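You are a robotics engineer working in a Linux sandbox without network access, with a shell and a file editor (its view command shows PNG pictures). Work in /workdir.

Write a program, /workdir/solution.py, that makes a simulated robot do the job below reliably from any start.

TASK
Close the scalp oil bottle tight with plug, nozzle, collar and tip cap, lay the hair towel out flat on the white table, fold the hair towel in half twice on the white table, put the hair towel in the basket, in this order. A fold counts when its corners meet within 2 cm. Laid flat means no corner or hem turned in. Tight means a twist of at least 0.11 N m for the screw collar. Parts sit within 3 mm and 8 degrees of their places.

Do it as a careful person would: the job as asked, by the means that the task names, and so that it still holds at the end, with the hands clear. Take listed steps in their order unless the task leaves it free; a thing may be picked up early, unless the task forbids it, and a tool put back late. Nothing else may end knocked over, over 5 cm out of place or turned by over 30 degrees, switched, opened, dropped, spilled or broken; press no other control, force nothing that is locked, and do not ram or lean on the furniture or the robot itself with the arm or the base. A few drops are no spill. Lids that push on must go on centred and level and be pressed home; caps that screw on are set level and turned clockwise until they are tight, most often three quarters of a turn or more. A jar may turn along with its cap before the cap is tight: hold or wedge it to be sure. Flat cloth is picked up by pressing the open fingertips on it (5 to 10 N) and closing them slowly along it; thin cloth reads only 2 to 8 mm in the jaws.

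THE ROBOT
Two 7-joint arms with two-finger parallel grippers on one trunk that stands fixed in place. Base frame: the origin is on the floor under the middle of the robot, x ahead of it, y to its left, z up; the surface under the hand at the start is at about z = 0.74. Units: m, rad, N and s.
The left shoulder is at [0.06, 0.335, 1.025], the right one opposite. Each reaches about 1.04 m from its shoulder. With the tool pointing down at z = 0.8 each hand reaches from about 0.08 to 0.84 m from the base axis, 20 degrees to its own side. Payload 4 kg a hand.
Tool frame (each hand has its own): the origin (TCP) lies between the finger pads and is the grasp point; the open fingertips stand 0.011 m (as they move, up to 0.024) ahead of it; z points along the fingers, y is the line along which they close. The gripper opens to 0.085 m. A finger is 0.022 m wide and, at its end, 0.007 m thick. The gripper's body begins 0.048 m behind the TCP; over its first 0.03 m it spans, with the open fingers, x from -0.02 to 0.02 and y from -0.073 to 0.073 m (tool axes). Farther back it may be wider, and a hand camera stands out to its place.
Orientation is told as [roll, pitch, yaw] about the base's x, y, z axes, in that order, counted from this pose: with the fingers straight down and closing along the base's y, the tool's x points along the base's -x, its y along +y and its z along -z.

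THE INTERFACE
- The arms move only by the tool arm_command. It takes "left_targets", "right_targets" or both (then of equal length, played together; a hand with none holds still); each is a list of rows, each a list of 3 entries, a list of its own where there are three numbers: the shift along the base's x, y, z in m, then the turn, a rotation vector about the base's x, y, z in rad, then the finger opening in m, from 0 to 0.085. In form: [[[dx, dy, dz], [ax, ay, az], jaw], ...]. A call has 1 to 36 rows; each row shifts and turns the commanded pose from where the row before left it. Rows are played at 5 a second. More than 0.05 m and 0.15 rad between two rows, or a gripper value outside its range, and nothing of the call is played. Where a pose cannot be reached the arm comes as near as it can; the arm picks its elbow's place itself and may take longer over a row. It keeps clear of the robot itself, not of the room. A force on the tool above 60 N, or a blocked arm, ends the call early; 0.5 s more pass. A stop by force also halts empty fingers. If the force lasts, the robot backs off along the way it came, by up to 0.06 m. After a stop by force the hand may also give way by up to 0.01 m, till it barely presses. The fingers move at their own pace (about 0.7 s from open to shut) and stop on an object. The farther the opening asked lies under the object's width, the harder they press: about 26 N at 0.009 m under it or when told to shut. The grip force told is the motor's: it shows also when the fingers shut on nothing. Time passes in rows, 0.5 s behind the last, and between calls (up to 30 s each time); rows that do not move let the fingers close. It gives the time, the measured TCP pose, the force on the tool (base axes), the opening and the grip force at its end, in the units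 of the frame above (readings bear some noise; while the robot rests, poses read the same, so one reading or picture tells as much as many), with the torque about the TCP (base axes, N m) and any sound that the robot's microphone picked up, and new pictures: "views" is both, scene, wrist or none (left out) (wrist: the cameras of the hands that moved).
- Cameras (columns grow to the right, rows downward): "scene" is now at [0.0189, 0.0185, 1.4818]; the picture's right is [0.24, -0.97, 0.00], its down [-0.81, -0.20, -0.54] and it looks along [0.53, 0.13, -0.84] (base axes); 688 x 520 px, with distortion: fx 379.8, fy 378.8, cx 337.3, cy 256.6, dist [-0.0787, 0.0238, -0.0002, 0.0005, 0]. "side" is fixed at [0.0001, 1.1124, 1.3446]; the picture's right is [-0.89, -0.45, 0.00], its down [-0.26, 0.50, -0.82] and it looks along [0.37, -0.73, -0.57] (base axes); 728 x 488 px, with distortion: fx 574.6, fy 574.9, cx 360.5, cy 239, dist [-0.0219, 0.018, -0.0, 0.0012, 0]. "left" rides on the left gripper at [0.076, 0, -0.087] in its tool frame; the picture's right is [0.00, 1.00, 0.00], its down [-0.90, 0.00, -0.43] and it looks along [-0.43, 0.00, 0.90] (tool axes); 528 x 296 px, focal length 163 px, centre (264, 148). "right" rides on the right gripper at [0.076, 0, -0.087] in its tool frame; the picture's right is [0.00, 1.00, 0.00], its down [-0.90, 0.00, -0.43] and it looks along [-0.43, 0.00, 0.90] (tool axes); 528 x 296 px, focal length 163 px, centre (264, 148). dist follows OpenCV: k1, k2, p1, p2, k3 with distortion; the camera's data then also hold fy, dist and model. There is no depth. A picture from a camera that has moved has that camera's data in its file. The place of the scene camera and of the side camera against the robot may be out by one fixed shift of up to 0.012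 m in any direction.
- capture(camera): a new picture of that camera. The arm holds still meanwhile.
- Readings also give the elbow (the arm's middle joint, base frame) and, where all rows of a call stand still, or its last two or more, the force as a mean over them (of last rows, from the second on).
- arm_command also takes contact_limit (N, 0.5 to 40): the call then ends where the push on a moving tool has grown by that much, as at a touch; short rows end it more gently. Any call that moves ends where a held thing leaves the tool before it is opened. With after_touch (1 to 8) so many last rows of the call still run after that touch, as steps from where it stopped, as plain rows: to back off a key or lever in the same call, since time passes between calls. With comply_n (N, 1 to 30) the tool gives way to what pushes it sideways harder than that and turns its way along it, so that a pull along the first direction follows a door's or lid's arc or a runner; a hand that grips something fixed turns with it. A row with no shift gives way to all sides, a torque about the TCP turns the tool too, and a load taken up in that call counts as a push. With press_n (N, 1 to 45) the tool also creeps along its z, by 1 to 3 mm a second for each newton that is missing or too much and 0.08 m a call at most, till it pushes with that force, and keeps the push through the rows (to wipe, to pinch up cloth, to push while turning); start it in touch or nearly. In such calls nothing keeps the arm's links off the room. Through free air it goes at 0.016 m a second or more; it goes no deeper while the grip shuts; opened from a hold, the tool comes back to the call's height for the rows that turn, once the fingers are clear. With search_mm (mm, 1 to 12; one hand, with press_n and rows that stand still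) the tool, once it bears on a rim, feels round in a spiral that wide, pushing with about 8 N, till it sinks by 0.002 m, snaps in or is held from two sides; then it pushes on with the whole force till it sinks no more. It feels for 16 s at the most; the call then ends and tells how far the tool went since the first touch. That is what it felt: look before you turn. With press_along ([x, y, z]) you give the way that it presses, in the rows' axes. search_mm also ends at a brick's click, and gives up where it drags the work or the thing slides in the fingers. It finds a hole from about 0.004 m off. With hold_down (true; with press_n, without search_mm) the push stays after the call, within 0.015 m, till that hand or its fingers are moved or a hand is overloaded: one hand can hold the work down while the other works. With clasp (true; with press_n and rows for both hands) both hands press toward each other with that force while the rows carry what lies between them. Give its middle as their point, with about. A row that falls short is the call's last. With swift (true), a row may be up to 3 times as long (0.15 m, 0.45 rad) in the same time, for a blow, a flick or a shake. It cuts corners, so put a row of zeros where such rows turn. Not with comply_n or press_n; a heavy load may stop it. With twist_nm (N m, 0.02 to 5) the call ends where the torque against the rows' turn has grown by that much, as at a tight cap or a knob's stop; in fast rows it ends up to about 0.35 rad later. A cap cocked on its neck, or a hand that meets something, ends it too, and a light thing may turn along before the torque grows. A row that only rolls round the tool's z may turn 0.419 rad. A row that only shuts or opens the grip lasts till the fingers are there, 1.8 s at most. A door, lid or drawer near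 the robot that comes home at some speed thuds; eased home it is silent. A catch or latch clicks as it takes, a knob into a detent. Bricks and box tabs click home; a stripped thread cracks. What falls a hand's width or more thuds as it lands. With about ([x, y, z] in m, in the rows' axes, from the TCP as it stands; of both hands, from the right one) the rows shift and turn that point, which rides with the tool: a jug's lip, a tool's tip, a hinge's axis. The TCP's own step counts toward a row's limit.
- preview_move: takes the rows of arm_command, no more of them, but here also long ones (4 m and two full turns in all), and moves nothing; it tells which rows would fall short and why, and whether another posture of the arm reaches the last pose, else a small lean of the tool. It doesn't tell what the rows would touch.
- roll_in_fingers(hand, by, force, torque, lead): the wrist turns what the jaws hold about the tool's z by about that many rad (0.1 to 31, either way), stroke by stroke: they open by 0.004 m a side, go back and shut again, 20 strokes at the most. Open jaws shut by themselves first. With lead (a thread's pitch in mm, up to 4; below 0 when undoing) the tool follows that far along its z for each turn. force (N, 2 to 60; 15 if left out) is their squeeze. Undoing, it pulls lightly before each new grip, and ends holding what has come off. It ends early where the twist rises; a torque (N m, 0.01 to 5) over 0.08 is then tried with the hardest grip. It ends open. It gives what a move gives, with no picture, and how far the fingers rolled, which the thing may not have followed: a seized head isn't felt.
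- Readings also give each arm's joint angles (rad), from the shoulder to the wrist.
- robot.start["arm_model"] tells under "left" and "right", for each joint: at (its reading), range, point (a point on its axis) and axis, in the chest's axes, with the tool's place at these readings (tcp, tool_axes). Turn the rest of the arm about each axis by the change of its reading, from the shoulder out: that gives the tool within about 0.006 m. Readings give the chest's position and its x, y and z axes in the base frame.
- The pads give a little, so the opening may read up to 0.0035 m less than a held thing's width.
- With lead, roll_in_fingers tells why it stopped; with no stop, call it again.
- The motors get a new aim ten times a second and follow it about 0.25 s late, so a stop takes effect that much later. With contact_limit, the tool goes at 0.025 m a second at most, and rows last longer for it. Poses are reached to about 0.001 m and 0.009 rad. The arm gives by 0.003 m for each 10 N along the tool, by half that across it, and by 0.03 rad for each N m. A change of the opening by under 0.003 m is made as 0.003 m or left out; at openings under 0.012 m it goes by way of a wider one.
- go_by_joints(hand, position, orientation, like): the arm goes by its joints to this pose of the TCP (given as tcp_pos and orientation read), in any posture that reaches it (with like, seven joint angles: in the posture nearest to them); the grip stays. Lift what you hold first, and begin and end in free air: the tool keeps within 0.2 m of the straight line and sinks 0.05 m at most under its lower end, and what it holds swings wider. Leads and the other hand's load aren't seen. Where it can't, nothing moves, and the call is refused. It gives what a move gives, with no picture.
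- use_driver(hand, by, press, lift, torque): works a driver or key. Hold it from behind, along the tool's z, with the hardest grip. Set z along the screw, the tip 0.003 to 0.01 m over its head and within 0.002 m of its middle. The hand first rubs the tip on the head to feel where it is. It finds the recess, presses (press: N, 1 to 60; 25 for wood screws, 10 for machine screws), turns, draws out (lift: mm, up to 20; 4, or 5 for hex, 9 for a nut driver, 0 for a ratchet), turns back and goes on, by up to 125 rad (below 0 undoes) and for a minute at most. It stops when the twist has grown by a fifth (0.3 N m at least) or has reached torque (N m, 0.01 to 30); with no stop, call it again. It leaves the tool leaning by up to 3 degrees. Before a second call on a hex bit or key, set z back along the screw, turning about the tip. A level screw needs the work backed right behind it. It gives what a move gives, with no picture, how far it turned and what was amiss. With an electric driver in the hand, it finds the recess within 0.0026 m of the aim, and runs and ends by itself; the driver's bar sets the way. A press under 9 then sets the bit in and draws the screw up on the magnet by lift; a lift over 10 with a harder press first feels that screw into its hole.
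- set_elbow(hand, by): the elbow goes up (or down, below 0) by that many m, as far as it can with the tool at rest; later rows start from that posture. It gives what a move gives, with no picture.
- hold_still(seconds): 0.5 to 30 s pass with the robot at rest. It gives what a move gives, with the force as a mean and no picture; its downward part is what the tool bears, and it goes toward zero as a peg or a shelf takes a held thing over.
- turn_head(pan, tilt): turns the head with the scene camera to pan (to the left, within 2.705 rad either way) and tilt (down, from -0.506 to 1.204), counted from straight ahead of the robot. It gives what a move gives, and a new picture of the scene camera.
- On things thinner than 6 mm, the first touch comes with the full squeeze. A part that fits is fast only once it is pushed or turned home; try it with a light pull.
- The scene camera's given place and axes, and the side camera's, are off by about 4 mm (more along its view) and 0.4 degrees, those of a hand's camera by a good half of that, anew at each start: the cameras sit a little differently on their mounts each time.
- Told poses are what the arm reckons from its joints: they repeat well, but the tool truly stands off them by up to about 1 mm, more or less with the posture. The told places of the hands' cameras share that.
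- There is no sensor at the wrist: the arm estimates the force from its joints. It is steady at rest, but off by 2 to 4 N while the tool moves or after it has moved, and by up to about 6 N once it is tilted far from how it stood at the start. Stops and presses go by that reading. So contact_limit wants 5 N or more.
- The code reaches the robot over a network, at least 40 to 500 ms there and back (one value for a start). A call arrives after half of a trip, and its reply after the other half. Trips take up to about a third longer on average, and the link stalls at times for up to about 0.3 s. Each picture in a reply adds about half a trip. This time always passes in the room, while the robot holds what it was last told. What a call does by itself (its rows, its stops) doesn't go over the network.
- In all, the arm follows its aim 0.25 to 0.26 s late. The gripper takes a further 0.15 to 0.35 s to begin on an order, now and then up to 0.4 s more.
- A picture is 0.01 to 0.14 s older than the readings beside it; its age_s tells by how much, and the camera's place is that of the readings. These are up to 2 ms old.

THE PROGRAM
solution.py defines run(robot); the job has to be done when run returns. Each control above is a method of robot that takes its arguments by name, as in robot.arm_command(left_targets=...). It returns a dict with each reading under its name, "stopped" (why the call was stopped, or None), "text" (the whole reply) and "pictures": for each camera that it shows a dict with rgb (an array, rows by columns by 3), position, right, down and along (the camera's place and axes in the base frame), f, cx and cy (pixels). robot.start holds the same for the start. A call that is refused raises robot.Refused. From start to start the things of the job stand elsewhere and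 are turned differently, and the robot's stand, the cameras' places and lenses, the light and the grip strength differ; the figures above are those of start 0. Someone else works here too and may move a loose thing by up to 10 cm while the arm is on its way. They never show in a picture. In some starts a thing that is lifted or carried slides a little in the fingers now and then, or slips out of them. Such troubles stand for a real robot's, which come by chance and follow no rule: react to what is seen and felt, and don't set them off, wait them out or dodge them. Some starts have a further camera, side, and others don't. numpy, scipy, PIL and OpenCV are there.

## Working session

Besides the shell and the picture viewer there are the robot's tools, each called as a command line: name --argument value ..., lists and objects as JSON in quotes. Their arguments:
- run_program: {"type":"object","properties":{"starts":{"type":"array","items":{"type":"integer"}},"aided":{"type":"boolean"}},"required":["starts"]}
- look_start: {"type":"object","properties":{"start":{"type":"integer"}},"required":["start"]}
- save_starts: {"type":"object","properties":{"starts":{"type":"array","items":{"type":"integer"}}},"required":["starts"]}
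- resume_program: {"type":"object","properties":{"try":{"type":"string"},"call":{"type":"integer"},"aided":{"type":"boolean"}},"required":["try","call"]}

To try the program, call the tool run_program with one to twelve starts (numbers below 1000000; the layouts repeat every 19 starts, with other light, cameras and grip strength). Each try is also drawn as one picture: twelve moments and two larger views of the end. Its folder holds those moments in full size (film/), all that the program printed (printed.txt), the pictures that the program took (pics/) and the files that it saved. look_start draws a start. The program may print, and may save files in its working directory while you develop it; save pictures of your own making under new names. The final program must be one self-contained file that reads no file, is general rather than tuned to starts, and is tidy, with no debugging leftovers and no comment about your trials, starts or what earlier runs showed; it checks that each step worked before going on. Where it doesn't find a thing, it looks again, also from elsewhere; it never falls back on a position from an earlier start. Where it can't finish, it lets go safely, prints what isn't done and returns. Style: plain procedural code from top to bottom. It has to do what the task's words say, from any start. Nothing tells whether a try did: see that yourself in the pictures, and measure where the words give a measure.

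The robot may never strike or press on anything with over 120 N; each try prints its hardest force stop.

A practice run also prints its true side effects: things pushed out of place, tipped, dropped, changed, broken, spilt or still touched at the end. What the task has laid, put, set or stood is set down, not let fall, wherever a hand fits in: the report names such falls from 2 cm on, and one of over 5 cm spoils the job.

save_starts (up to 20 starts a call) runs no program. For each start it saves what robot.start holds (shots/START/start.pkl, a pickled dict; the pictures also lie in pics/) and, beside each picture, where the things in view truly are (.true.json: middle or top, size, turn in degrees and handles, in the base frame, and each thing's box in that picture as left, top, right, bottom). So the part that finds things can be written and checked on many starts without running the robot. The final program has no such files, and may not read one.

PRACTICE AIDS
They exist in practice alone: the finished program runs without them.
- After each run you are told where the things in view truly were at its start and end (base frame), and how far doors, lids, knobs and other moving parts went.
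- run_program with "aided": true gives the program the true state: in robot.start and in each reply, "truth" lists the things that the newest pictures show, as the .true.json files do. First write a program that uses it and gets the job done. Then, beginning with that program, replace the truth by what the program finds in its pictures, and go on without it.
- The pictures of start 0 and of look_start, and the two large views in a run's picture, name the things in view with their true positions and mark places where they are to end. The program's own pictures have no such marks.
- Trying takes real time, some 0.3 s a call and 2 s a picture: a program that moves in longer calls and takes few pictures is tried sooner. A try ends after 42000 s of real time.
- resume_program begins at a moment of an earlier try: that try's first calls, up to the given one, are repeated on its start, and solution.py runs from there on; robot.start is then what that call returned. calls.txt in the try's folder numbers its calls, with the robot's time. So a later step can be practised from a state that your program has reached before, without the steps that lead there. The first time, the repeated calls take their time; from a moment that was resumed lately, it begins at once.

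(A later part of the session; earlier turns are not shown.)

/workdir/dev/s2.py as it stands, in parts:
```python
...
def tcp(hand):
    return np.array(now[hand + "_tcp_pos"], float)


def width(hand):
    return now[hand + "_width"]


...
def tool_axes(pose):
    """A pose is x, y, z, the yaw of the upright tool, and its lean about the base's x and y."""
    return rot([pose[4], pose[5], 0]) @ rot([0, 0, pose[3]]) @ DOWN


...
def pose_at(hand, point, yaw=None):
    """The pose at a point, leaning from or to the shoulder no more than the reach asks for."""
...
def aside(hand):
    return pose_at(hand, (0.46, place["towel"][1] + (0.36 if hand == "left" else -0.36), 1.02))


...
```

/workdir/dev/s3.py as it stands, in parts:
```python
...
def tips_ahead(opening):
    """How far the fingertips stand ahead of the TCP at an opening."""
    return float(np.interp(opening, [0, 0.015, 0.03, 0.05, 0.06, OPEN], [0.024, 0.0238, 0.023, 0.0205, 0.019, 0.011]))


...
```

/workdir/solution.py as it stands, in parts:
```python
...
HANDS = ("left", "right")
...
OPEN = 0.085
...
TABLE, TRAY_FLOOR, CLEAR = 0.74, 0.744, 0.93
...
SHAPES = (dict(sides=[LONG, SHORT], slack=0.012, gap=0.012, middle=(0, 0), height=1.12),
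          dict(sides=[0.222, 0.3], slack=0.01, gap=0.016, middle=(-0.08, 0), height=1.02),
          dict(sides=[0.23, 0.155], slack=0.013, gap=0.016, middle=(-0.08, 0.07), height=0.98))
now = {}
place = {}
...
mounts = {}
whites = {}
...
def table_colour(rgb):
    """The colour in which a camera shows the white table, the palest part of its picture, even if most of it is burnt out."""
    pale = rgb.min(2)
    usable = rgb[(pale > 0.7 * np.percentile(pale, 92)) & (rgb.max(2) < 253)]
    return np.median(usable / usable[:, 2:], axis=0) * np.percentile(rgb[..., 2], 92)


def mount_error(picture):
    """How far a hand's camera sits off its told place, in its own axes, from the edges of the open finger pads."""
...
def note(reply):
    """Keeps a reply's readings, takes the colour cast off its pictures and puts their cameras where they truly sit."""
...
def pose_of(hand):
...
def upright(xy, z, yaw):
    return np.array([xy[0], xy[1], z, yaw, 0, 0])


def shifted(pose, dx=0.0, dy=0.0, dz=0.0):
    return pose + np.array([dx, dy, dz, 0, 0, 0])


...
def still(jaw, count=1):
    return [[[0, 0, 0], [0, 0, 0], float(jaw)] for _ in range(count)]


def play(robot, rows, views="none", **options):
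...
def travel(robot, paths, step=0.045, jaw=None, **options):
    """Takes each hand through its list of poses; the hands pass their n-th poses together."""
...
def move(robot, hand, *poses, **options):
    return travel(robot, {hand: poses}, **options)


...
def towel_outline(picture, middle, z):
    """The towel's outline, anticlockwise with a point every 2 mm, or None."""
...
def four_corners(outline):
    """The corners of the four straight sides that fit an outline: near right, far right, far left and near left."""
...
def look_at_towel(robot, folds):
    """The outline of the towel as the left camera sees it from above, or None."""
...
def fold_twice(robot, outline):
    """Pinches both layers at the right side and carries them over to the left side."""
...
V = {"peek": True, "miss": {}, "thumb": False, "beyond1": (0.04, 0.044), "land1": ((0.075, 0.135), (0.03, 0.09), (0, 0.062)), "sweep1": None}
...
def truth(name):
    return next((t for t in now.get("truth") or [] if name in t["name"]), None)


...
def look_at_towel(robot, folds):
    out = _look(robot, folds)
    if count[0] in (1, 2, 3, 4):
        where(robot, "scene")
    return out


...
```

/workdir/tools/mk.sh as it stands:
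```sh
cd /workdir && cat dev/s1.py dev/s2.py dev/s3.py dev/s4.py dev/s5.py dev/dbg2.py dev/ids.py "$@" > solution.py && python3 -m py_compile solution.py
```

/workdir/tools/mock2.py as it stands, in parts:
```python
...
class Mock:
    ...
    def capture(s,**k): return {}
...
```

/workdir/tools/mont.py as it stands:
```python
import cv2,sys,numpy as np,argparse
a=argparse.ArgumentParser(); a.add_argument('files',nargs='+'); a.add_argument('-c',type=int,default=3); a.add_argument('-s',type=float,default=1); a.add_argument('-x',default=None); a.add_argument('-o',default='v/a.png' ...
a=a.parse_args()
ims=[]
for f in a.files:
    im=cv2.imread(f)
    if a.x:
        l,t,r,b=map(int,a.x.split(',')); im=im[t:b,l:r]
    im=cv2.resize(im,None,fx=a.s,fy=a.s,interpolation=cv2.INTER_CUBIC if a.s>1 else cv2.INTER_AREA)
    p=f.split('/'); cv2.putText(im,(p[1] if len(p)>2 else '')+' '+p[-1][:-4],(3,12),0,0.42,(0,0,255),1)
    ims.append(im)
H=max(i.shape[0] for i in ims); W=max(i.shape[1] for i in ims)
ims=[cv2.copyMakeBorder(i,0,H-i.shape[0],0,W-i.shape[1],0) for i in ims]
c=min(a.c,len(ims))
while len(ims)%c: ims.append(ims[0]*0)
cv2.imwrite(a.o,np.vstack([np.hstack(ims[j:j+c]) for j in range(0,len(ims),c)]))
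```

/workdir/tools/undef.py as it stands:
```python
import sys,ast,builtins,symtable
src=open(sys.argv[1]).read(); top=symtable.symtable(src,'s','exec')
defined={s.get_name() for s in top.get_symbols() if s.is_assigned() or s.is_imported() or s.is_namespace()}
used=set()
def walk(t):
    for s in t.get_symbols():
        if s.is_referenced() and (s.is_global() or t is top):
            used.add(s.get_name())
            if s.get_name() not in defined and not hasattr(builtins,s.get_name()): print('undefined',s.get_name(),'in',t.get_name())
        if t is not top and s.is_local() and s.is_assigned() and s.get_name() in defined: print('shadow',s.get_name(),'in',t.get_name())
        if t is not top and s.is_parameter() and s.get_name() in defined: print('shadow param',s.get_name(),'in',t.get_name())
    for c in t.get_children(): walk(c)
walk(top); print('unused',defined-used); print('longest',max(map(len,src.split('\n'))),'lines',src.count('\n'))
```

View /workdir/v/a.png

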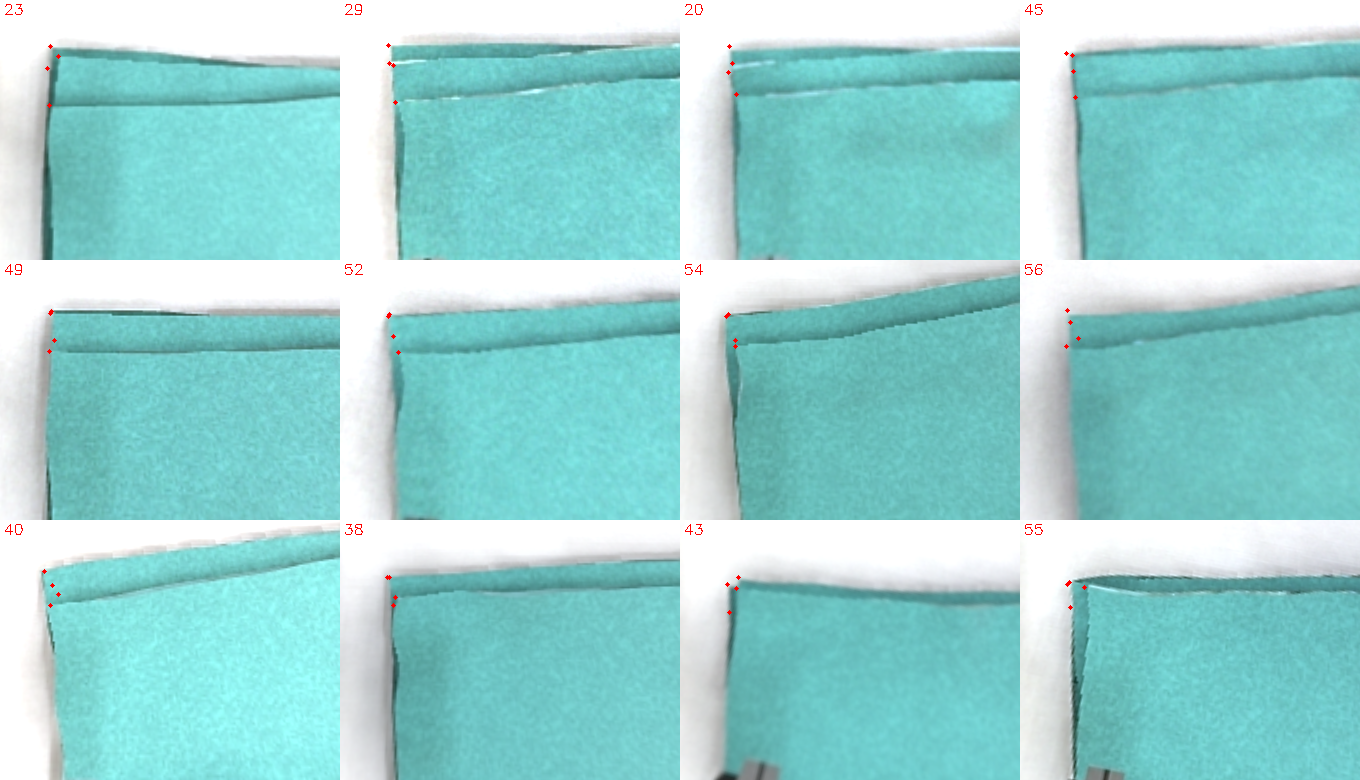

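```bash
cd /workdir; for s in 20 29 45 40 23; do echo == $s; grep -h "   close " runs/041_start$s/log.txt | cut -c1-110; done
```

```text
== 20
   close 0 524.7 [[364, 181, 761], [361, 189, 748], [360, 175, 743], [366, 166, 762]] 0.27 top 0.78
   close 1 531.4 [[365, 189, 760], [363, 197, 748], [362, 184, 743], [367, 174, 762]] 0.28 top 0.78
   close 2 538.2 [[355, 189, 760], [353, 197, 748], [352, 183, 743], [356, 174, 762]] 0.28 top 0.78
   close 3 544.9 [[358, 178, 760], [355, 186, 748], [355, 173, 743], [360, 164, 762]] 0.27 top 0.78
== 29
   close 0 473.3 [[355, 327, 759], [353, 336, 749], [355, 325, 743], [358, 308, 760]] 0.28 top 0.779
   close 1 479.6 [[356, 335, 758], [355, 344, 749], [356, 333, 743], [359, 316, 760]] 0.28 top 0.779
   close 2 485.9 [[349, 334, 757], [348, 343, 749], [348, 332, 743], [352, 315, 760]] 0.27 top 0.779
   close 3 492.4 [[353, 325, 758], [351, 333, 749], [352, 322, 743], [356, 306, 760]] 0.27 top 0.779
== 45
   close 0 559.0 [[305, 281, 757], [301, 282, 749], [304, 272, 743], [307, 260, 761]] 0.27 top 0.779
   close 1 567.0 [[306, 289, 756], [303, 290, 749], [306, 280, 743], [305, 270, 761]] 0.27 top 0.779
   close 2 575.1 [[299, 288, 756], [296, 290, 749], [298, 279, 743], [298, 269, 761]] 0.27 top 0.78
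   close 3 582.9 [[303, 280, 756], [300, 281, 749], [303, 271, 743], [303, 261, 761]] 0.27 top 0.779
== 40
   close 0 467.6 [[288, 331, 760], [291, 323, 749], [294, 318, 743], [291, 314, 760]] 0.27 top 0.776
   close 1 474.1 [[289, 338, 758], [292, 330, 749], [295, 325, 743], [290, 321, 760]] 0.28 top 0.775
   close 2 480.1 [[282, 338, 759], [285, 329, 749], [288, 324, 743], [283, 321, 760]] 0.28 top 0.776
   close 3 486.1 [[286, 327, 761], [290, 319, 749], [292, 314, 743], [288, 311, 761]] 0.27 top 0.776
== 23
   close 0 493.4 [[381, 340, 757], [376, 345, 748], [374, 333, 743], [377, 316, 762]] 0.28 top 0.775
   close 1 500.0 [[382, 347, 756], [377, 351, 748], [375, 339, 743], [377, 322, 762]] 0.28 top 0.775
   close 2 506.0 [[372, 345, 756], [368, 349, 748], [366, 337, 743], [369, 321, 762]] 0.28 top 0.775
   close 3 512.0 [[376, 339, 756], [371, 343, 748], [370, 331, 743], [374, 315, 762]] 0.27 top 0.775
```

```bash
cd /workdir
for s in 23 29 49; do t=$(grep "^FOLD1" runs/041_start$s/log.txt | cut -d' ' -f2); t2=$(grep "^FOLD2" runs/041_start$s/log.txt | cut -d' ' -f2); echo $s $(grep -E " ($t|$t2) s" runs/041_start$s/calls.txt); done
cat > dev/rr.py <<'E'


def restore(robot):
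    for hand in HANDS:
        picture = robot.start["pictures"][hand]
        whites[hand], mounts[hand] = table_colour(picture["rgb"]), mount_error(picture)
    note(robot.start)
    b = np.array(V["basket"])
    place.update(edge=b[0] - 0.19, basket=(b, 0.0), towel=b + [0.06, 0.327])


def state(tag):
    t = truth("hair towel")
    if t:
        c = np.array(t["own_corners"]) * 1000
        c = c[V["order"]]
        d = c[:, :2] - c[0, :2]
        print(tag, "L1", c[0, :2].round().astype(int).tolist(), "x", d[1:, 0].round().astype(int).tolist(), "y", d[1:, 1].round().astype(int).tolist(), "z", (c[:, 2] - 740).round().astype(int).tolist(), "= %.0f" % np.linalg.norm(d[:, None] - d, axis=2).max(), "top", t["top_z"])


def snap(robot, tag, hand="right"):
    note(robot.capture(camera=hand))
    cv2.imwrite("s_%s.png" % tag, now["pictures"][hand]["rgb"].clip(0, 255).astype(np.uint8)[..., ::-1])
    state(tag)


def profile(robot, tag, xy):
    """The near side seen from low and in front."""
    pose = upright(xy + [0.01, 0], TABLE + 0.06, 0.0)
    move(robot, "right", shifted(pose, dz=0.06), pose, jaw=OPEN)
    snap(robot, tag)
    move(robot, "right", shifted(pose, dz=0.06))
E
cat > dev/x1.py <<'E'


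V.update(basket=(0.495, -0.138), order=[2, 1, 0, 3])


def let_go(robot, hands, sweep=None):
    snap(robot, "2landed")
    play(robot, {hand: still(0.058 if sweep is None else 0.03) for hand in hands})
    snap(robot, "3opened")
    for i in range(3):
        travel(robot, {hand: [shifted(pose_of(hand), *(sweep / 3))] for hand in hands}, step=0.01, jaw=0.058)
        snap(robot, "4swept%d" % i)
    travel(robot, {hand: [shifted(pose_of(hand), dz=0.1)] for hand in hands}, step=0.03)
    snap(robot, "5up")


_carry = carry


def carry(robot, hold, stations, **options):
    out = _carry(robot, hold, stations, **options)
    if not options.get("views"):
        V["n"] = V.get("n", 0) + 1
        snap(robot, "1carry%d" % V["n"])
    return out


def do_job(robot):
    restore(robot)
    state("start")
    outline = towel_outline(now["pictures"]["left"], place["towel"] + SHAPES[1]["middle"], TABLE + 0.008)
    fold_twice(robot, outline)
    outline = look_at_towel(robot, 2)
    state("F2")
    c = four_corners(outline)
    profile(robot, "6profile", (c[0] + c[3]) / 2)
    return 4
E
grep -m3 -E "^   look [56]" runs/041_start23/log.txt | cut -c1-120; sh tools/mk.sh dev/rr.py dev/x1.py; python3 tools/undef.py solution.py | grep -v shadow
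```

```text
23 153 455.1 s arm_command 163 486.5 s arm_command
29 153 436.7 s arm_command 163 466.5 s arm_command
49 190 562.1 s arm_command 200 592.0 s arm_command
   look 5 417.3 [[330, 42, 743], [335, 336, 743], [784, 336, 743], [788, 43, 743]] 1.0 top 0.75
   look 6 455.1 [[358, 59, 749], [364, 350, 748], [363, 338, 743], [362, 44, 748]] 0.51 top 0.758
unused {'start_id', 'known', 'run'}
longest 411 lines 1324
```

resume_program --try "041_start23" --call 153 --aided true

```text
start 23: the program ran to its end; ended at 500 s after 25 calls; force stops 0; side effects: none; picture: runs/042_start23/film.png
truly, at the start (base frame, m): scalp oil bottle middle [0.518, 0.526, 0.794], turned -94.0 degrees; nozzle middle [0.446, 0.501, 0.763], turned -94.0 degrees; drip plug middle [0.451, 0.559, 0.753], turned -94.0 degrees; screw collar middle [0.385, 0.508, 0.753], turned -94.0 degrees; tip cap middle [0.391, 0.564, 0.752], turned -94.0 degrees; hair towel middle [0.529, 0.214, 0.766], its own corners [[0.596, 0.286, 0.743], [0.527, 0.228, 0.743], [0.398, 0.289, 0.743], [0.573, 0.166, 0.783]], 20% lying open; white table top [0.665, 0.222, 0.74], turned 90.0 degrees; towel basket top [0.495, -0.138, 0.744], turned -90.0 degrees; basket middle [0.495, -0.138, 0.762], turned -90.0 degrees; small yellow tray middle [0.459, 0.53, 0.745], turned -94.0 degrees
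truly, at the end (base frame, m): scalp oil bottle middle [0.519, 0.526, 0.794], turned -101.0 degrees; nozzle middle [0.519, 0.526, 0.865], turned -159.0 degrees; drip plug middle [0.519, 0.526, 0.844], turned -159.0 degrees; screw collar middle [0.519, 0.526, 0.843], turned 129.0 degrees; tip cap middle [0.519, 0.526, 0.883], turned -92.0 degrees; hair towel middle [0.481, 0.264, 0.752], its own corners [[0.377, 0.345, 0.755], [0.375, 0.346, 0.748], [0.373, 0.334, 0.743], [0.377, 0.325, 0.761]], 27% lying open; white table top [0.665, 0.222, 0.74], turned 90.0 degrees; towel basket top [0.495, -0.138, 0.744], turned -90.0 degrees; small yellow tray middle [0.458, 0.53, 0.745], turned -94.0 degrees; yellow t-shirt middle [0.722, 0.483, 0.772], its own corners (two of the hem, then the upper outer ends) [[0.801, 0.488, 0.741], [0.729, 0.479, 0.741], [0.673, 0.581, 0.741], [0.777, 0.406, 0.741]], the middle of its top edge [0.638, 0.506, 0.745], 21% lying open; basket middle [0.495, -0.138, 0.762], turned -90.0 degrees
start L1 [363, 338] x [1, -5, -1] y [12, -279, -294] z [3, 8, 9, 8] = 306 top 0.758
1carry1 L1 [373, 334] x [2, -9, -2] y [11, -239, -241] z [3, 8, 61, 45] = 252 top 0.801
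1carry2 L1 [373, 334] x [2, 3, 10] y [11, -45, -47] z [3, 8, 70, 54] = 59 top 0.81
2landed L1 [373, 334] x [2, 4, 11] y [11, -45, -47] z [3, 8, 71, 54] = 59 top 0.811
3opened L1 [373, 334] x [2, 8, 10] y [11, -37, -43] z [3, 8, 65, 60] = 55 top 0.805
4swept0 L1 [373, 334] x [2, 4, 4] y [12, 11, -9] z [3, 8, 15, 21] = 21 top 0.774
4swept1 L1 [373, 334] x [2, 4, 4] y [12, 11, -9] z [3, 8, 15, 21] = 21 top 0.774
4swept2 L1 [373, 334] x [2, 4, 4] y [12, 11, -9] z [3, 8, 15, 21] = 21 top 0.774
5up L1 [373, 334] x [2, 4, 4] y [12, 11, -9] z [3, 8, 15, 21] = 21 top 0.774
F2 L1 [373, 334] x [2, 4, 4] y [12, 11, -9] z [3, 8, 15, 21] = 21 top 0.774
6profile L1 [373, 334] x [2, 4, 4] y [12, 11, -9] z [3, 8, 15, 21] = 21 top 0.774
The job is done.
```

```bash
cd /workdir; d=runs/042_start23; python3 tools/mont.py $d/s_1carry1.png $d/s_2landed.png $d/s_3opened.png $d/s_4swept0.png $d/s_4swept2.png $d/s_6profile.png -c 2 -s 1.7 -x 64,0,464,200
```

```text
(no output)
```

View /workdir/v/a.png

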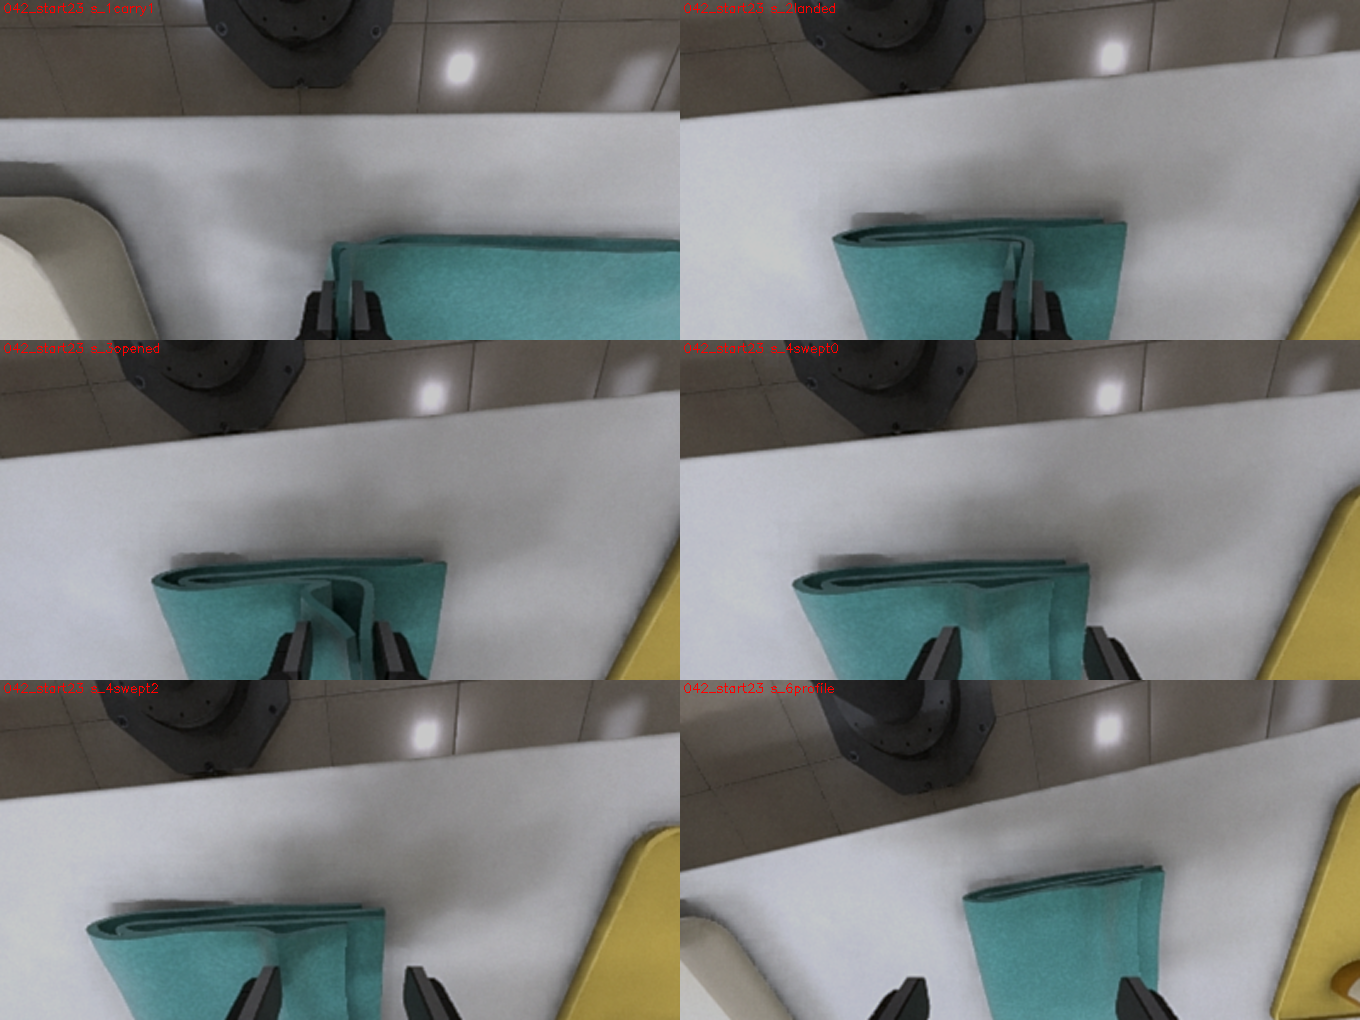

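```bash
cd /workdir
cat > dev/x2.py <<'E'


V.update(basket=(0.495, -0.138), order=[2, 1, 0, 3])


def true_corners():
    return np.array(truth("hair towel")["own_corners"])[V["order"]]


def creep(robot, tag, gap, by, press, tilt, inset=0.02, back=0.008):
    c = true_corners()
    edge = max(c[1, 1], c[2, 1])
    xy = np.array([c[:, 0].min() + inset, edge - back - gap / 2])
    def over(z):
        return upright(xy, TABLE + z, 0.0) + [0, 0, 0, 0, -tilt, 0]
    move(robot, "right", over(0.09), over(0.05), jaw=gap, step=0.02)
    n = int(round(abs(by) / 0.004))
    d = np.sign(by) * 0.004
    rows = still(gap, 6) + [[[0, 0.0003 * np.sign(by) if i == 0 else d / 2, 0], [0, 0, 0], gap - d * (i + 1)] for i in range(n)]
    rows += [[[0, d / 2, 0], [0, 0, 0], gap - d * n]] + still(gap - d * n, 3)
    play(robot, {"right": rows}, press_n=press)
    print(tag, "z", round(tcp("right")[2] - TABLE - tips_ahead(width("right")), 4), "w", width("right"), now["right_force"], now["stopped"])
    snap(robot, tag + "a")
    move(robot, "right", shifted(pose_of("right"), dz=0.04), step=0.01)
    snap(robot, tag + "b")


def do_job(robot):
    restore(robot)
    outline = towel_outline(now["pictures"]["left"], place["towel"] + SHAPES[1]["middle"], TABLE + 0.008)
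    fold_twice(robot, outline)
    move(robot, "left", aside("left"))
    snap(robot, "F2")
    creep(robot, "c1", 0.034, 0.012, 8, 0.09)
    creep(robot, "c2", 0.05, 0.012, 8, 0.06)
    creep(robot, "c3", 0.026, 0.012, 14, 0.12)
    return 4
E
sh tools/mk.sh dev/rr.py dev/x2.py; python3 - <<'E'
import numpy as np
exec(open('/workdir/dev/s1.py').read()); exec(open('/workdir/dev/s2.py').read())
a=tool_axes(np.array([0,0,0,0,-.1,0])); print(a[:,1],a[:,2])
E
```

```text
[ 0.          0.99500417 -0.09983342] [ 0.         -0.09983342 -0.99500417]
```

resume_program --try "041_start23" --call 153 --aided true

```text
start 23: the program ran to its end; ended at 506 s after 28 calls; force stops 0; side effects: none; picture: runs/043_start23/film.png
truly, at the start (base frame, m): scalp oil bottle middle [0.518, 0.526, 0.794], turned -94.0 degrees; nozzle middle [0.446, 0.501, 0.763], turned -94.0 degrees; drip plug middle [0.451, 0.559, 0.753], turned -94.0 degrees; screw collar middle [0.385, 0.508, 0.753], turned -94.0 degrees; tip cap middle [0.391, 0.564, 0.752], turned -94.0 degrees; hair towel middle [0.529, 0.214, 0.766], its own corners [[0.596, 0.286, 0.743], [0.527, 0.228, 0.743], [0.398, 0.289, 0.743], [0.573, 0.166, 0.783]], 20% lying open; white table top [0.665, 0.222, 0.74], turned 90.0 degrees; towel basket top [0.495, -0.138, 0.744], turned -90.0 degrees; basket middle [0.495, -0.138, 0.762], turned -90.0 degrees; small yellow tray middle [0.459, 0.53, 0.745], turned -94.0 degrees
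truly, at the end (base frame, m): scalp oil bottle middle [0.519, 0.526, 0.794], turned -101.0 degrees; nozzle middle [0.519, 0.526, 0.865], turned -159.0 degrees; screw collar middle [0.519, 0.526, 0.843], turned 129.0 degrees; tip cap middle [0.519, 0.526, 0.883], turned -92.0 degrees; hair towel middle [0.483, 0.264, 0.751], its own corners [[0.378, 0.343, 0.757], [0.375, 0.345, 0.748], [0.373, 0.333, 0.743], [0.381, 0.326, 0.761]], 28% lying open; white table top [0.665, 0.222, 0.74], turned 90.0 degrees; towel basket top [0.495, -0.138, 0.744], turned -90.0 degrees; small yellow tray middle [0.458, 0.53, 0.745], turned -94.0 degrees; yellow t-shirt middle [0.722, 0.483, 0.772], its own corners (two of the hem, then the upper outer ends) [[0.801, 0.488, 0.741], [0.729, 0.479, 0.741], [0.673, 0.581, 0.741], [0.777, 0.406, 0.741]], the middle of its top edge [0.638, 0.506, 0.745], 21% lying open
F2 L1 [373, 333] x [1, 5, 8] y [12, 9, -9] z [3, 8, 18, 21] = 22 top 0.775
c1 z 0.0539 w 0.0224 [1.4, 0.2, 1.5] None
c1a L1 [373, 333] x [1, 5, 8] y [12, 9, -9] z [3, 8, 18, 21] = 22 top 0.775
c1b L1 [373, 333] x [1, 5, 8] y [12, 9, -9] z [3, 8, 18, 21] = 22 top 0.775
c2 z 0.036 w 0.0384 [1.2, 2.4, 1.0] None
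c2a L1 [373, 333] x [1, 5, 8] y [12, 9, -9] z [3, 8, 18, 21] = 22 top 0.775
c2b L1 [373, 333] x [1, 5, 8] y [12, 9, -9] z [3, 8, 18, 21] = 22 top 0.775
c3 z 0.0141 w 0.0144 [1.3, 0.8, 6.3] None
c3a L1 [373, 334] x [2, 5, 8] y [12, 9, -9] z [2, 7, 12, 13] = 22 top 0.774
c3b L1 [373, 333] x [2, 5, 8] y [12, 10, -7] z [3, 8, 17, 21] = 20 top 0.774
The job is done.
```

```bash
cd /workdir; tail -12 runs/043_start23/log.txt | cut -c1-260; tail -22 runs/043_start23/calls.txt | tr '\n' ';'; d=runs/043_start23; python3 tools/mont.py $d/s_F2.png $d/s_c1a.png $d/s_c2a.png $d/s_c3a.png -c 2 -s 1.7 -x 64,0,464,200
```

```text
AIM [0.4859 0.2799] -0.068
carry 476.2 [([0.572, 0.273, 0.8, -3.218, -0.005, -0.002], 0.0087, [0.3, -0.4, -1.2]), ([0.4, 0.287, 0.799, -0.079, -0.005, 0.002], 0.0055, [0.3, 3.2, 1.7])]
SHORT 479.5 left [0.572, 0.333, 0.801, -3.22, -0.005, -0.002] [0.0, -0.02, -0.001, 0.0, 0.001, -0.0] [-0.117, 0.777, -0.239, 1.588, 0.227, 0.805, -0.138] right hand out of reach, approached as far as the arm can: row 4 (row 4: joint 4 at its end (1 is at the s
SHORT 479.5 right [0.401, 0.347, 0.8, -0.079, -0.003, 0.002] [-0.001, -0.03, 0.0, -0.001, 0.004, -0.007] [1.084, 1.459, -0.785, 0.028, 0.787, 1.66, 1.958] right hand out of reach, approached as far as the arm can: row 4 (row 4: joint 4 at its end (1 is at the 
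SHORT 480.5 left [0.572, 0.312, 0.9, -3.22, -0.004, -0.002] [-0.001, 0.001, -0.05, 0.002, 0.0, -0.0] [-0.141, 0.7, -0.281, 1.55, 0.22, 0.922, -0.133] right hand out of reach, approached as far as the arm can: row 2 (row 2: joint 4 at its end (1 is at the shoul
SHORT 480.5 right [0.4, 0.317, 0.9, -0.08, 0.002, -0.005] [-0.001, -0.002, -0.067, 0.0, 0.009, 0.002] [1.082, 1.415, -0.782, 0.021, 0.777, 1.702, 1.963] right hand out of reach, approached as far as the arm can: row 2 (row 2: joint 4 at its end (1 is at the sh
SHORT 484.6 right [0.393, 0.32, 0.79, 0.0, -0.09, 0.0] [0.005, -0.005, 0.043, -0.08, 0.099, -0.003] [1.075, 1.407, -0.784, 0.051, 0.775, 1.691, 1.951] right hand out of reach, approached as far as the arm can: row 1 (row 1: joint 4 at its end (1 is at the shou
SHORT 488.4 right [0.397, 0.32, 0.857, -0.075, 0.01, -0.01] [0.0, -0.001, -0.032, 0.0, 0.003, -0.0] [1.075, 1.41, -0.773, 0.07, 0.771, 1.665, 1.943] right hand out of reach, approached as far as the arm can: row 2 (row 2: joint 4 at its end (1 is at the should
SHORT 490.0 right [0.393, 0.312, 0.79, 0.0, -0.06, 0.0] [0.003, 0.004, 0.036, -0.066, 0.064, -0.013] [1.065, 1.396, -0.773, 0.117, 0.771, 1.653, 1.93] right hand out of reach, approached as far as the arm can: row 1 (row 1: joint 4 at its end (1 is at the shou
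SHORT 495.7 right [0.396, 0.322, 0.838, -0.065, 0.006, -0.009] [-0.002, -0.001, -0.017, 0.002, 0.002, -0.0] [1.094, 1.431, -0.738, 0.019, 0.74, 1.682, 1.972] right hand out of reach, approached as far as the arm can: row 4 (row 4: joint 4 at its end (1 is at t
SHORT 497.1 right [0.393, 0.324, 0.79, 0.0, -0.12, 0.0] [0.002, -0.004, 0.032, -0.063, 0.128, -0.01] [1.094, 1.431, -0.738, 0.019, 0.74, 1.684, 1.972] right hand out of reach, approached as far as the arm can: row 1 (row 1: joint 4 at its end (1 is at the shou
SHORT 505.9 right [0.392, 0.323, 0.916, -0.061, 0.013, -0.019] [0.002, 0.001, -0.1, 0.0, 0.0, 0.0] [1.098, 1.431, -0.555, 0.031, 0.564, 1.663, 1.969] right hand out of reach, approached as far as the arm can: row 1 (row 1: joint 4 at its end (1 is at the shoul
160 477.4 s arm_command;161 479.5 s arm_command;162 480.5 s arm_command;163 483.2 s arm_command;164 483.2 s capture;165 484.6 s arm_command;166 487.3 s arm_command;167 487.4 s capture;168 488.4 s arm_command;169 488.5 s capture;170 490.0 s arm_command;171 494.2 s arm_command;172 494.3 s capture;173 495.7 s arm_command;174 495.8 s capture;175 497.1 s arm_command;176 500.5 s arm_command;177 500.6 s capture;178 503.1 s arm_command;179 503.2 s capture;180 505.1 s arm_command;181 505.9 s arm_command;
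```

View /workdir/v/a.png

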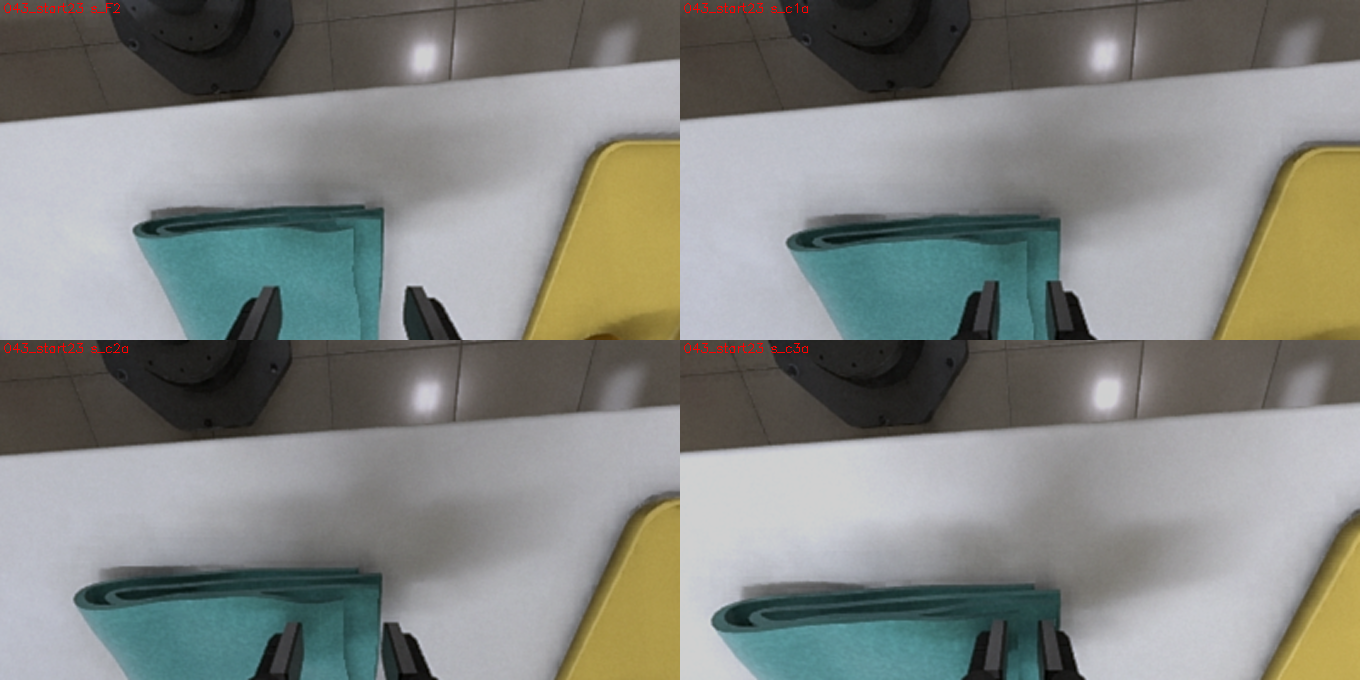

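```bash
cd /workdir; cat > dev/x2.py <<'E'


V.update(basket=(0.495, -0.138), order=[2, 1, 0, 3])


def true_corners():
    return np.array(truth("hair towel")["own_corners"])[V["order"]]


def creep(robot, tag, gap, by, press, tilt, inset=0.02, back=0.008, hand="left"):
    c = true_corners()
    edge = max(c[1, 1], c[2, 1])
    xy = np.array([c[:, 0].min() + inset, edge - back - gap / 2])
    def over(z):
        return upright(xy, TABLE + z, -np.pi) + [0, 0, 0, 0, -tilt, 0]
    move(robot, hand, over(0.09), over(0.046), jaw=gap, step=0.02)
    n = int(round(abs(by) / 0.004))
    d = np.sign(by) * 0.004
    rows = still(gap, 6) + [[[0, 0.0003 * np.sign(by) if i == 0 else d / 2, 0], [0, 0, 0], gap - d * (i + 1)] for i in range(n)]
    rows += [[[0, d / 2, 0], [0, 0, 0], gap - d * n]] + still(gap - d * n, 3)
    play(robot, {hand: rows}, press_n=press)
    print(tag, "z", round(tcp(hand)[2] - TABLE - tips_ahead(width(hand)), 4), "w", width(hand), now[hand + "_force"], now["stopped"])
    snap(robot, tag + "a")
    move(robot, hand, shifted(pose_of(hand), dz=0.04), step=0.01)
    snap(robot, tag + "b")


def do_job(robot):
    restore(robot)
    outline = towel_outline(now["pictures"]["left"], place["towel"] + SHAPES[1]["middle"], TABLE + 0.008)
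    fold_twice(robot, outline)
    travel(robot, {"right": [pose_at("right", (0.33, 0.13, 0.86), 0.3)]})
    snap(robot, "F2")
    creep(robot, "c1", 0.034, 0.012, 8, 0.09)
    creep(robot, "c2", 0.05, 0.012, 8, 0.06)
    creep(robot, "c3", 0.026, 0.012, 14, 0.12)
    return 4
E
sh tools/mk.sh dev/rr.py dev/x2.py
```

```text
(no output)
```

resume_program --try "041_start23" --call 153 --aided true

```text
start 23: the program ran to its end; ended at 511 s after 30 calls; force stops 0; side effects: none; picture: runs/044_start23/film.png
truly, at the start (base frame, m): scalp oil bottle middle [0.518, 0.526, 0.794], turned -94.0 degrees; nozzle middle [0.446, 0.501, 0.763], turned -94.0 degrees; drip plug middle [0.451, 0.559, 0.753], turned -94.0 degrees; screw collar middle [0.385, 0.508, 0.753], turned -94.0 degrees; tip cap middle [0.391, 0.564, 0.752], turned -94.0 degrees; hair towel middle [0.529, 0.214, 0.766], its own corners [[0.596, 0.286, 0.743], [0.527, 0.228, 0.743], [0.398, 0.289, 0.743], [0.573, 0.166, 0.783]], 20% lying open; white table top [0.665, 0.222, 0.74], turned 90.0 degrees; towel basket top [0.495, -0.138, 0.744], turned -90.0 degrees; basket middle [0.495, -0.138, 0.762], turned -90.0 degrees; small yellow tray middle [0.459, 0.53, 0.745], turned -94.0 degrees
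truly, at the end (base frame, m): scalp oil bottle middle [0.519, 0.526, 0.794], turned -101.0 degrees; nozzle middle [0.519, 0.526, 0.865], turned -159.0 degrees; screw collar middle [0.519, 0.526, 0.843], turned 129.0 degrees; tip cap middle [0.519, 0.526, 0.883], turned -92.0 degrees; hair towel middle [0.476, 0.281, 0.752], its own corners [[0.388, 0.373, 0.754], [0.386, 0.374, 0.746], [0.38, 0.362, 0.743], [0.376, 0.362, 0.758]], 28% lying open; white table top [0.665, 0.222, 0.74], turned 90.0 degrees; towel basket top [0.495, -0.138, 0.744], turned -90.0 degrees; small yellow tray middle [0.458, 0.53, 0.745], turned -94.0 degrees; yellow t-shirt middle [0.722, 0.483, 0.772], its own corners (two of the hem, then the upper outer ends) [[0.801, 0.488, 0.741], [0.729, 0.479, 0.741], [0.673, 0.581, 0.741], [0.777, 0.406, 0.741]], the middle of its top edge [0.638, 0.506, 0.745], 21% lying open; basket middle [0.495, -0.138, 0.762], turned -90.0 degrees
F2 L1 [374, 335] x [2, 5, 1] y [12, 12, -3] z [3, 8, 15, 21] = 16 top 0.777
c1 z 0.011 w 0.0224 [0.7, -2.8, 9.1] None
c1a L1 [374, 337] x [2, 6, 2] y [8, 8, -4] z [2, 2, 5, 19] = 13 top 0.778
c1b L1 [375, 344] x [3, 6, 4] y [11, 11, -12] z [3, 7, 15, 48] = 23 top 0.788
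c2 z 0.0114 w 0.0388 [1.1, -3.3, 8.3] None
c2a L1 [376, 344] x [3, 6, 1] y [8, 8, -1] z [2, 1, 4, 17] = 10 top 0.778
c2b L1 [378, 352] x [6, 7, 3] y [12, 11, -10] z [3, 6, 15, 49] = 22 top 0.789
c3 z 0.0102 w 0.0152 [2.3, -3.0, 14.3] None
c3a L1 [379, 354] x [8, 10, 2] y [8, 8, -2] z [2, 2, 5, 12] = 13 top 0.777
c3b L1 [379, 362] x [7, 8, -1] y [12, 11, -10] z [3, 6, 14, 48] = 23 top 0.796
The job is done.
```

```bash
cd /workdir; ls; ls dev tools; wc -l dev/*.py; cat tools/mk.sh
```

```text
__pycache__
dev
pics
runs
shots
solution.py
start0
tools
v
dev:
b0.py
b1.py
b2.py
b3.py
b4.py
base.py
base_029.py
cal.py
cl.py
dbg.py
dbg2.py
e1.py
e2.py
e3.py
e4.py
e5.py
e5lib.py
e6.py
e7.py
e7lib.py
e8.py
find.py
ids.py
r1.py
r2.py
r3.py
rb.py
rf.py
rr.py
s1.py
s2.py
s3.py
s4.py
s5.py
see.py
towel.py
towel_029.py
towel_old.py
x1.py
x2.py

tools:
folds.py
layouts.json
looks.py
mk.sh
mock.py
mock2.py
mont.py
ortho.py
pic.py
summ.py
t1.py
t10.py
t11.py
t12.py
t13.py
t14.py
t15.py
t16.py
t17.py
t18.py
t19.py
t2.py
t20.py
t21.py
t22.py
t23.py
t24.py
t25.py
t26.py
t27.py
t28.py
t29.py
t3.py
t30.py
t4.py
t5.py
t6.py
t7.py
t8.py
t9.py
undef.py
     7 dev/b0.py
    44 dev/b1.py
    45 dev/b2.py
   117 dev/b3.py
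    11 dev/b4.py
   195 dev/base.py
   171 dev/base_029.py
    30 dev/cal.py
    51 dev/cl.py
    39 dev/dbg.py
    92 dev/dbg2.py
    21 dev/e1.py
    33 dev/e2.py
    12 dev/e3.py
    31 dev/e4.py
    64 dev/e5.py
    24 dev/e5lib.py
    48 dev/e6.py
    27 dev/e7.py
    32 dev/e7lib.py
    34 dev/e8.py
    42 dev/find.py
     5 dev/ids.py
    36 dev/r1.py
    22 dev/r2.py
    18 dev/r3.py
    16 dev/rb.py
    48 dev/rf.py
    32 dev/rr.py
   217 dev/s1.py
   264 dev/s2.py
   207 dev/s3.py
   426 dev/s4.py
    44 dev/s5.py
    48 dev/see.py
   425 dev/towel.py
   390 dev/towel_029.py
   278 dev/towel_old.py
    37 dev/x1.py
    37 dev/x2.py
  3720 total
cd /workdir && cat dev/s1.py dev/s2.py dev/s3.py dev/s4.py dev/s5.py dev/dbg2.py dev/ids.py "$@" > solution.py && python3 -m py_compile solution.py
```

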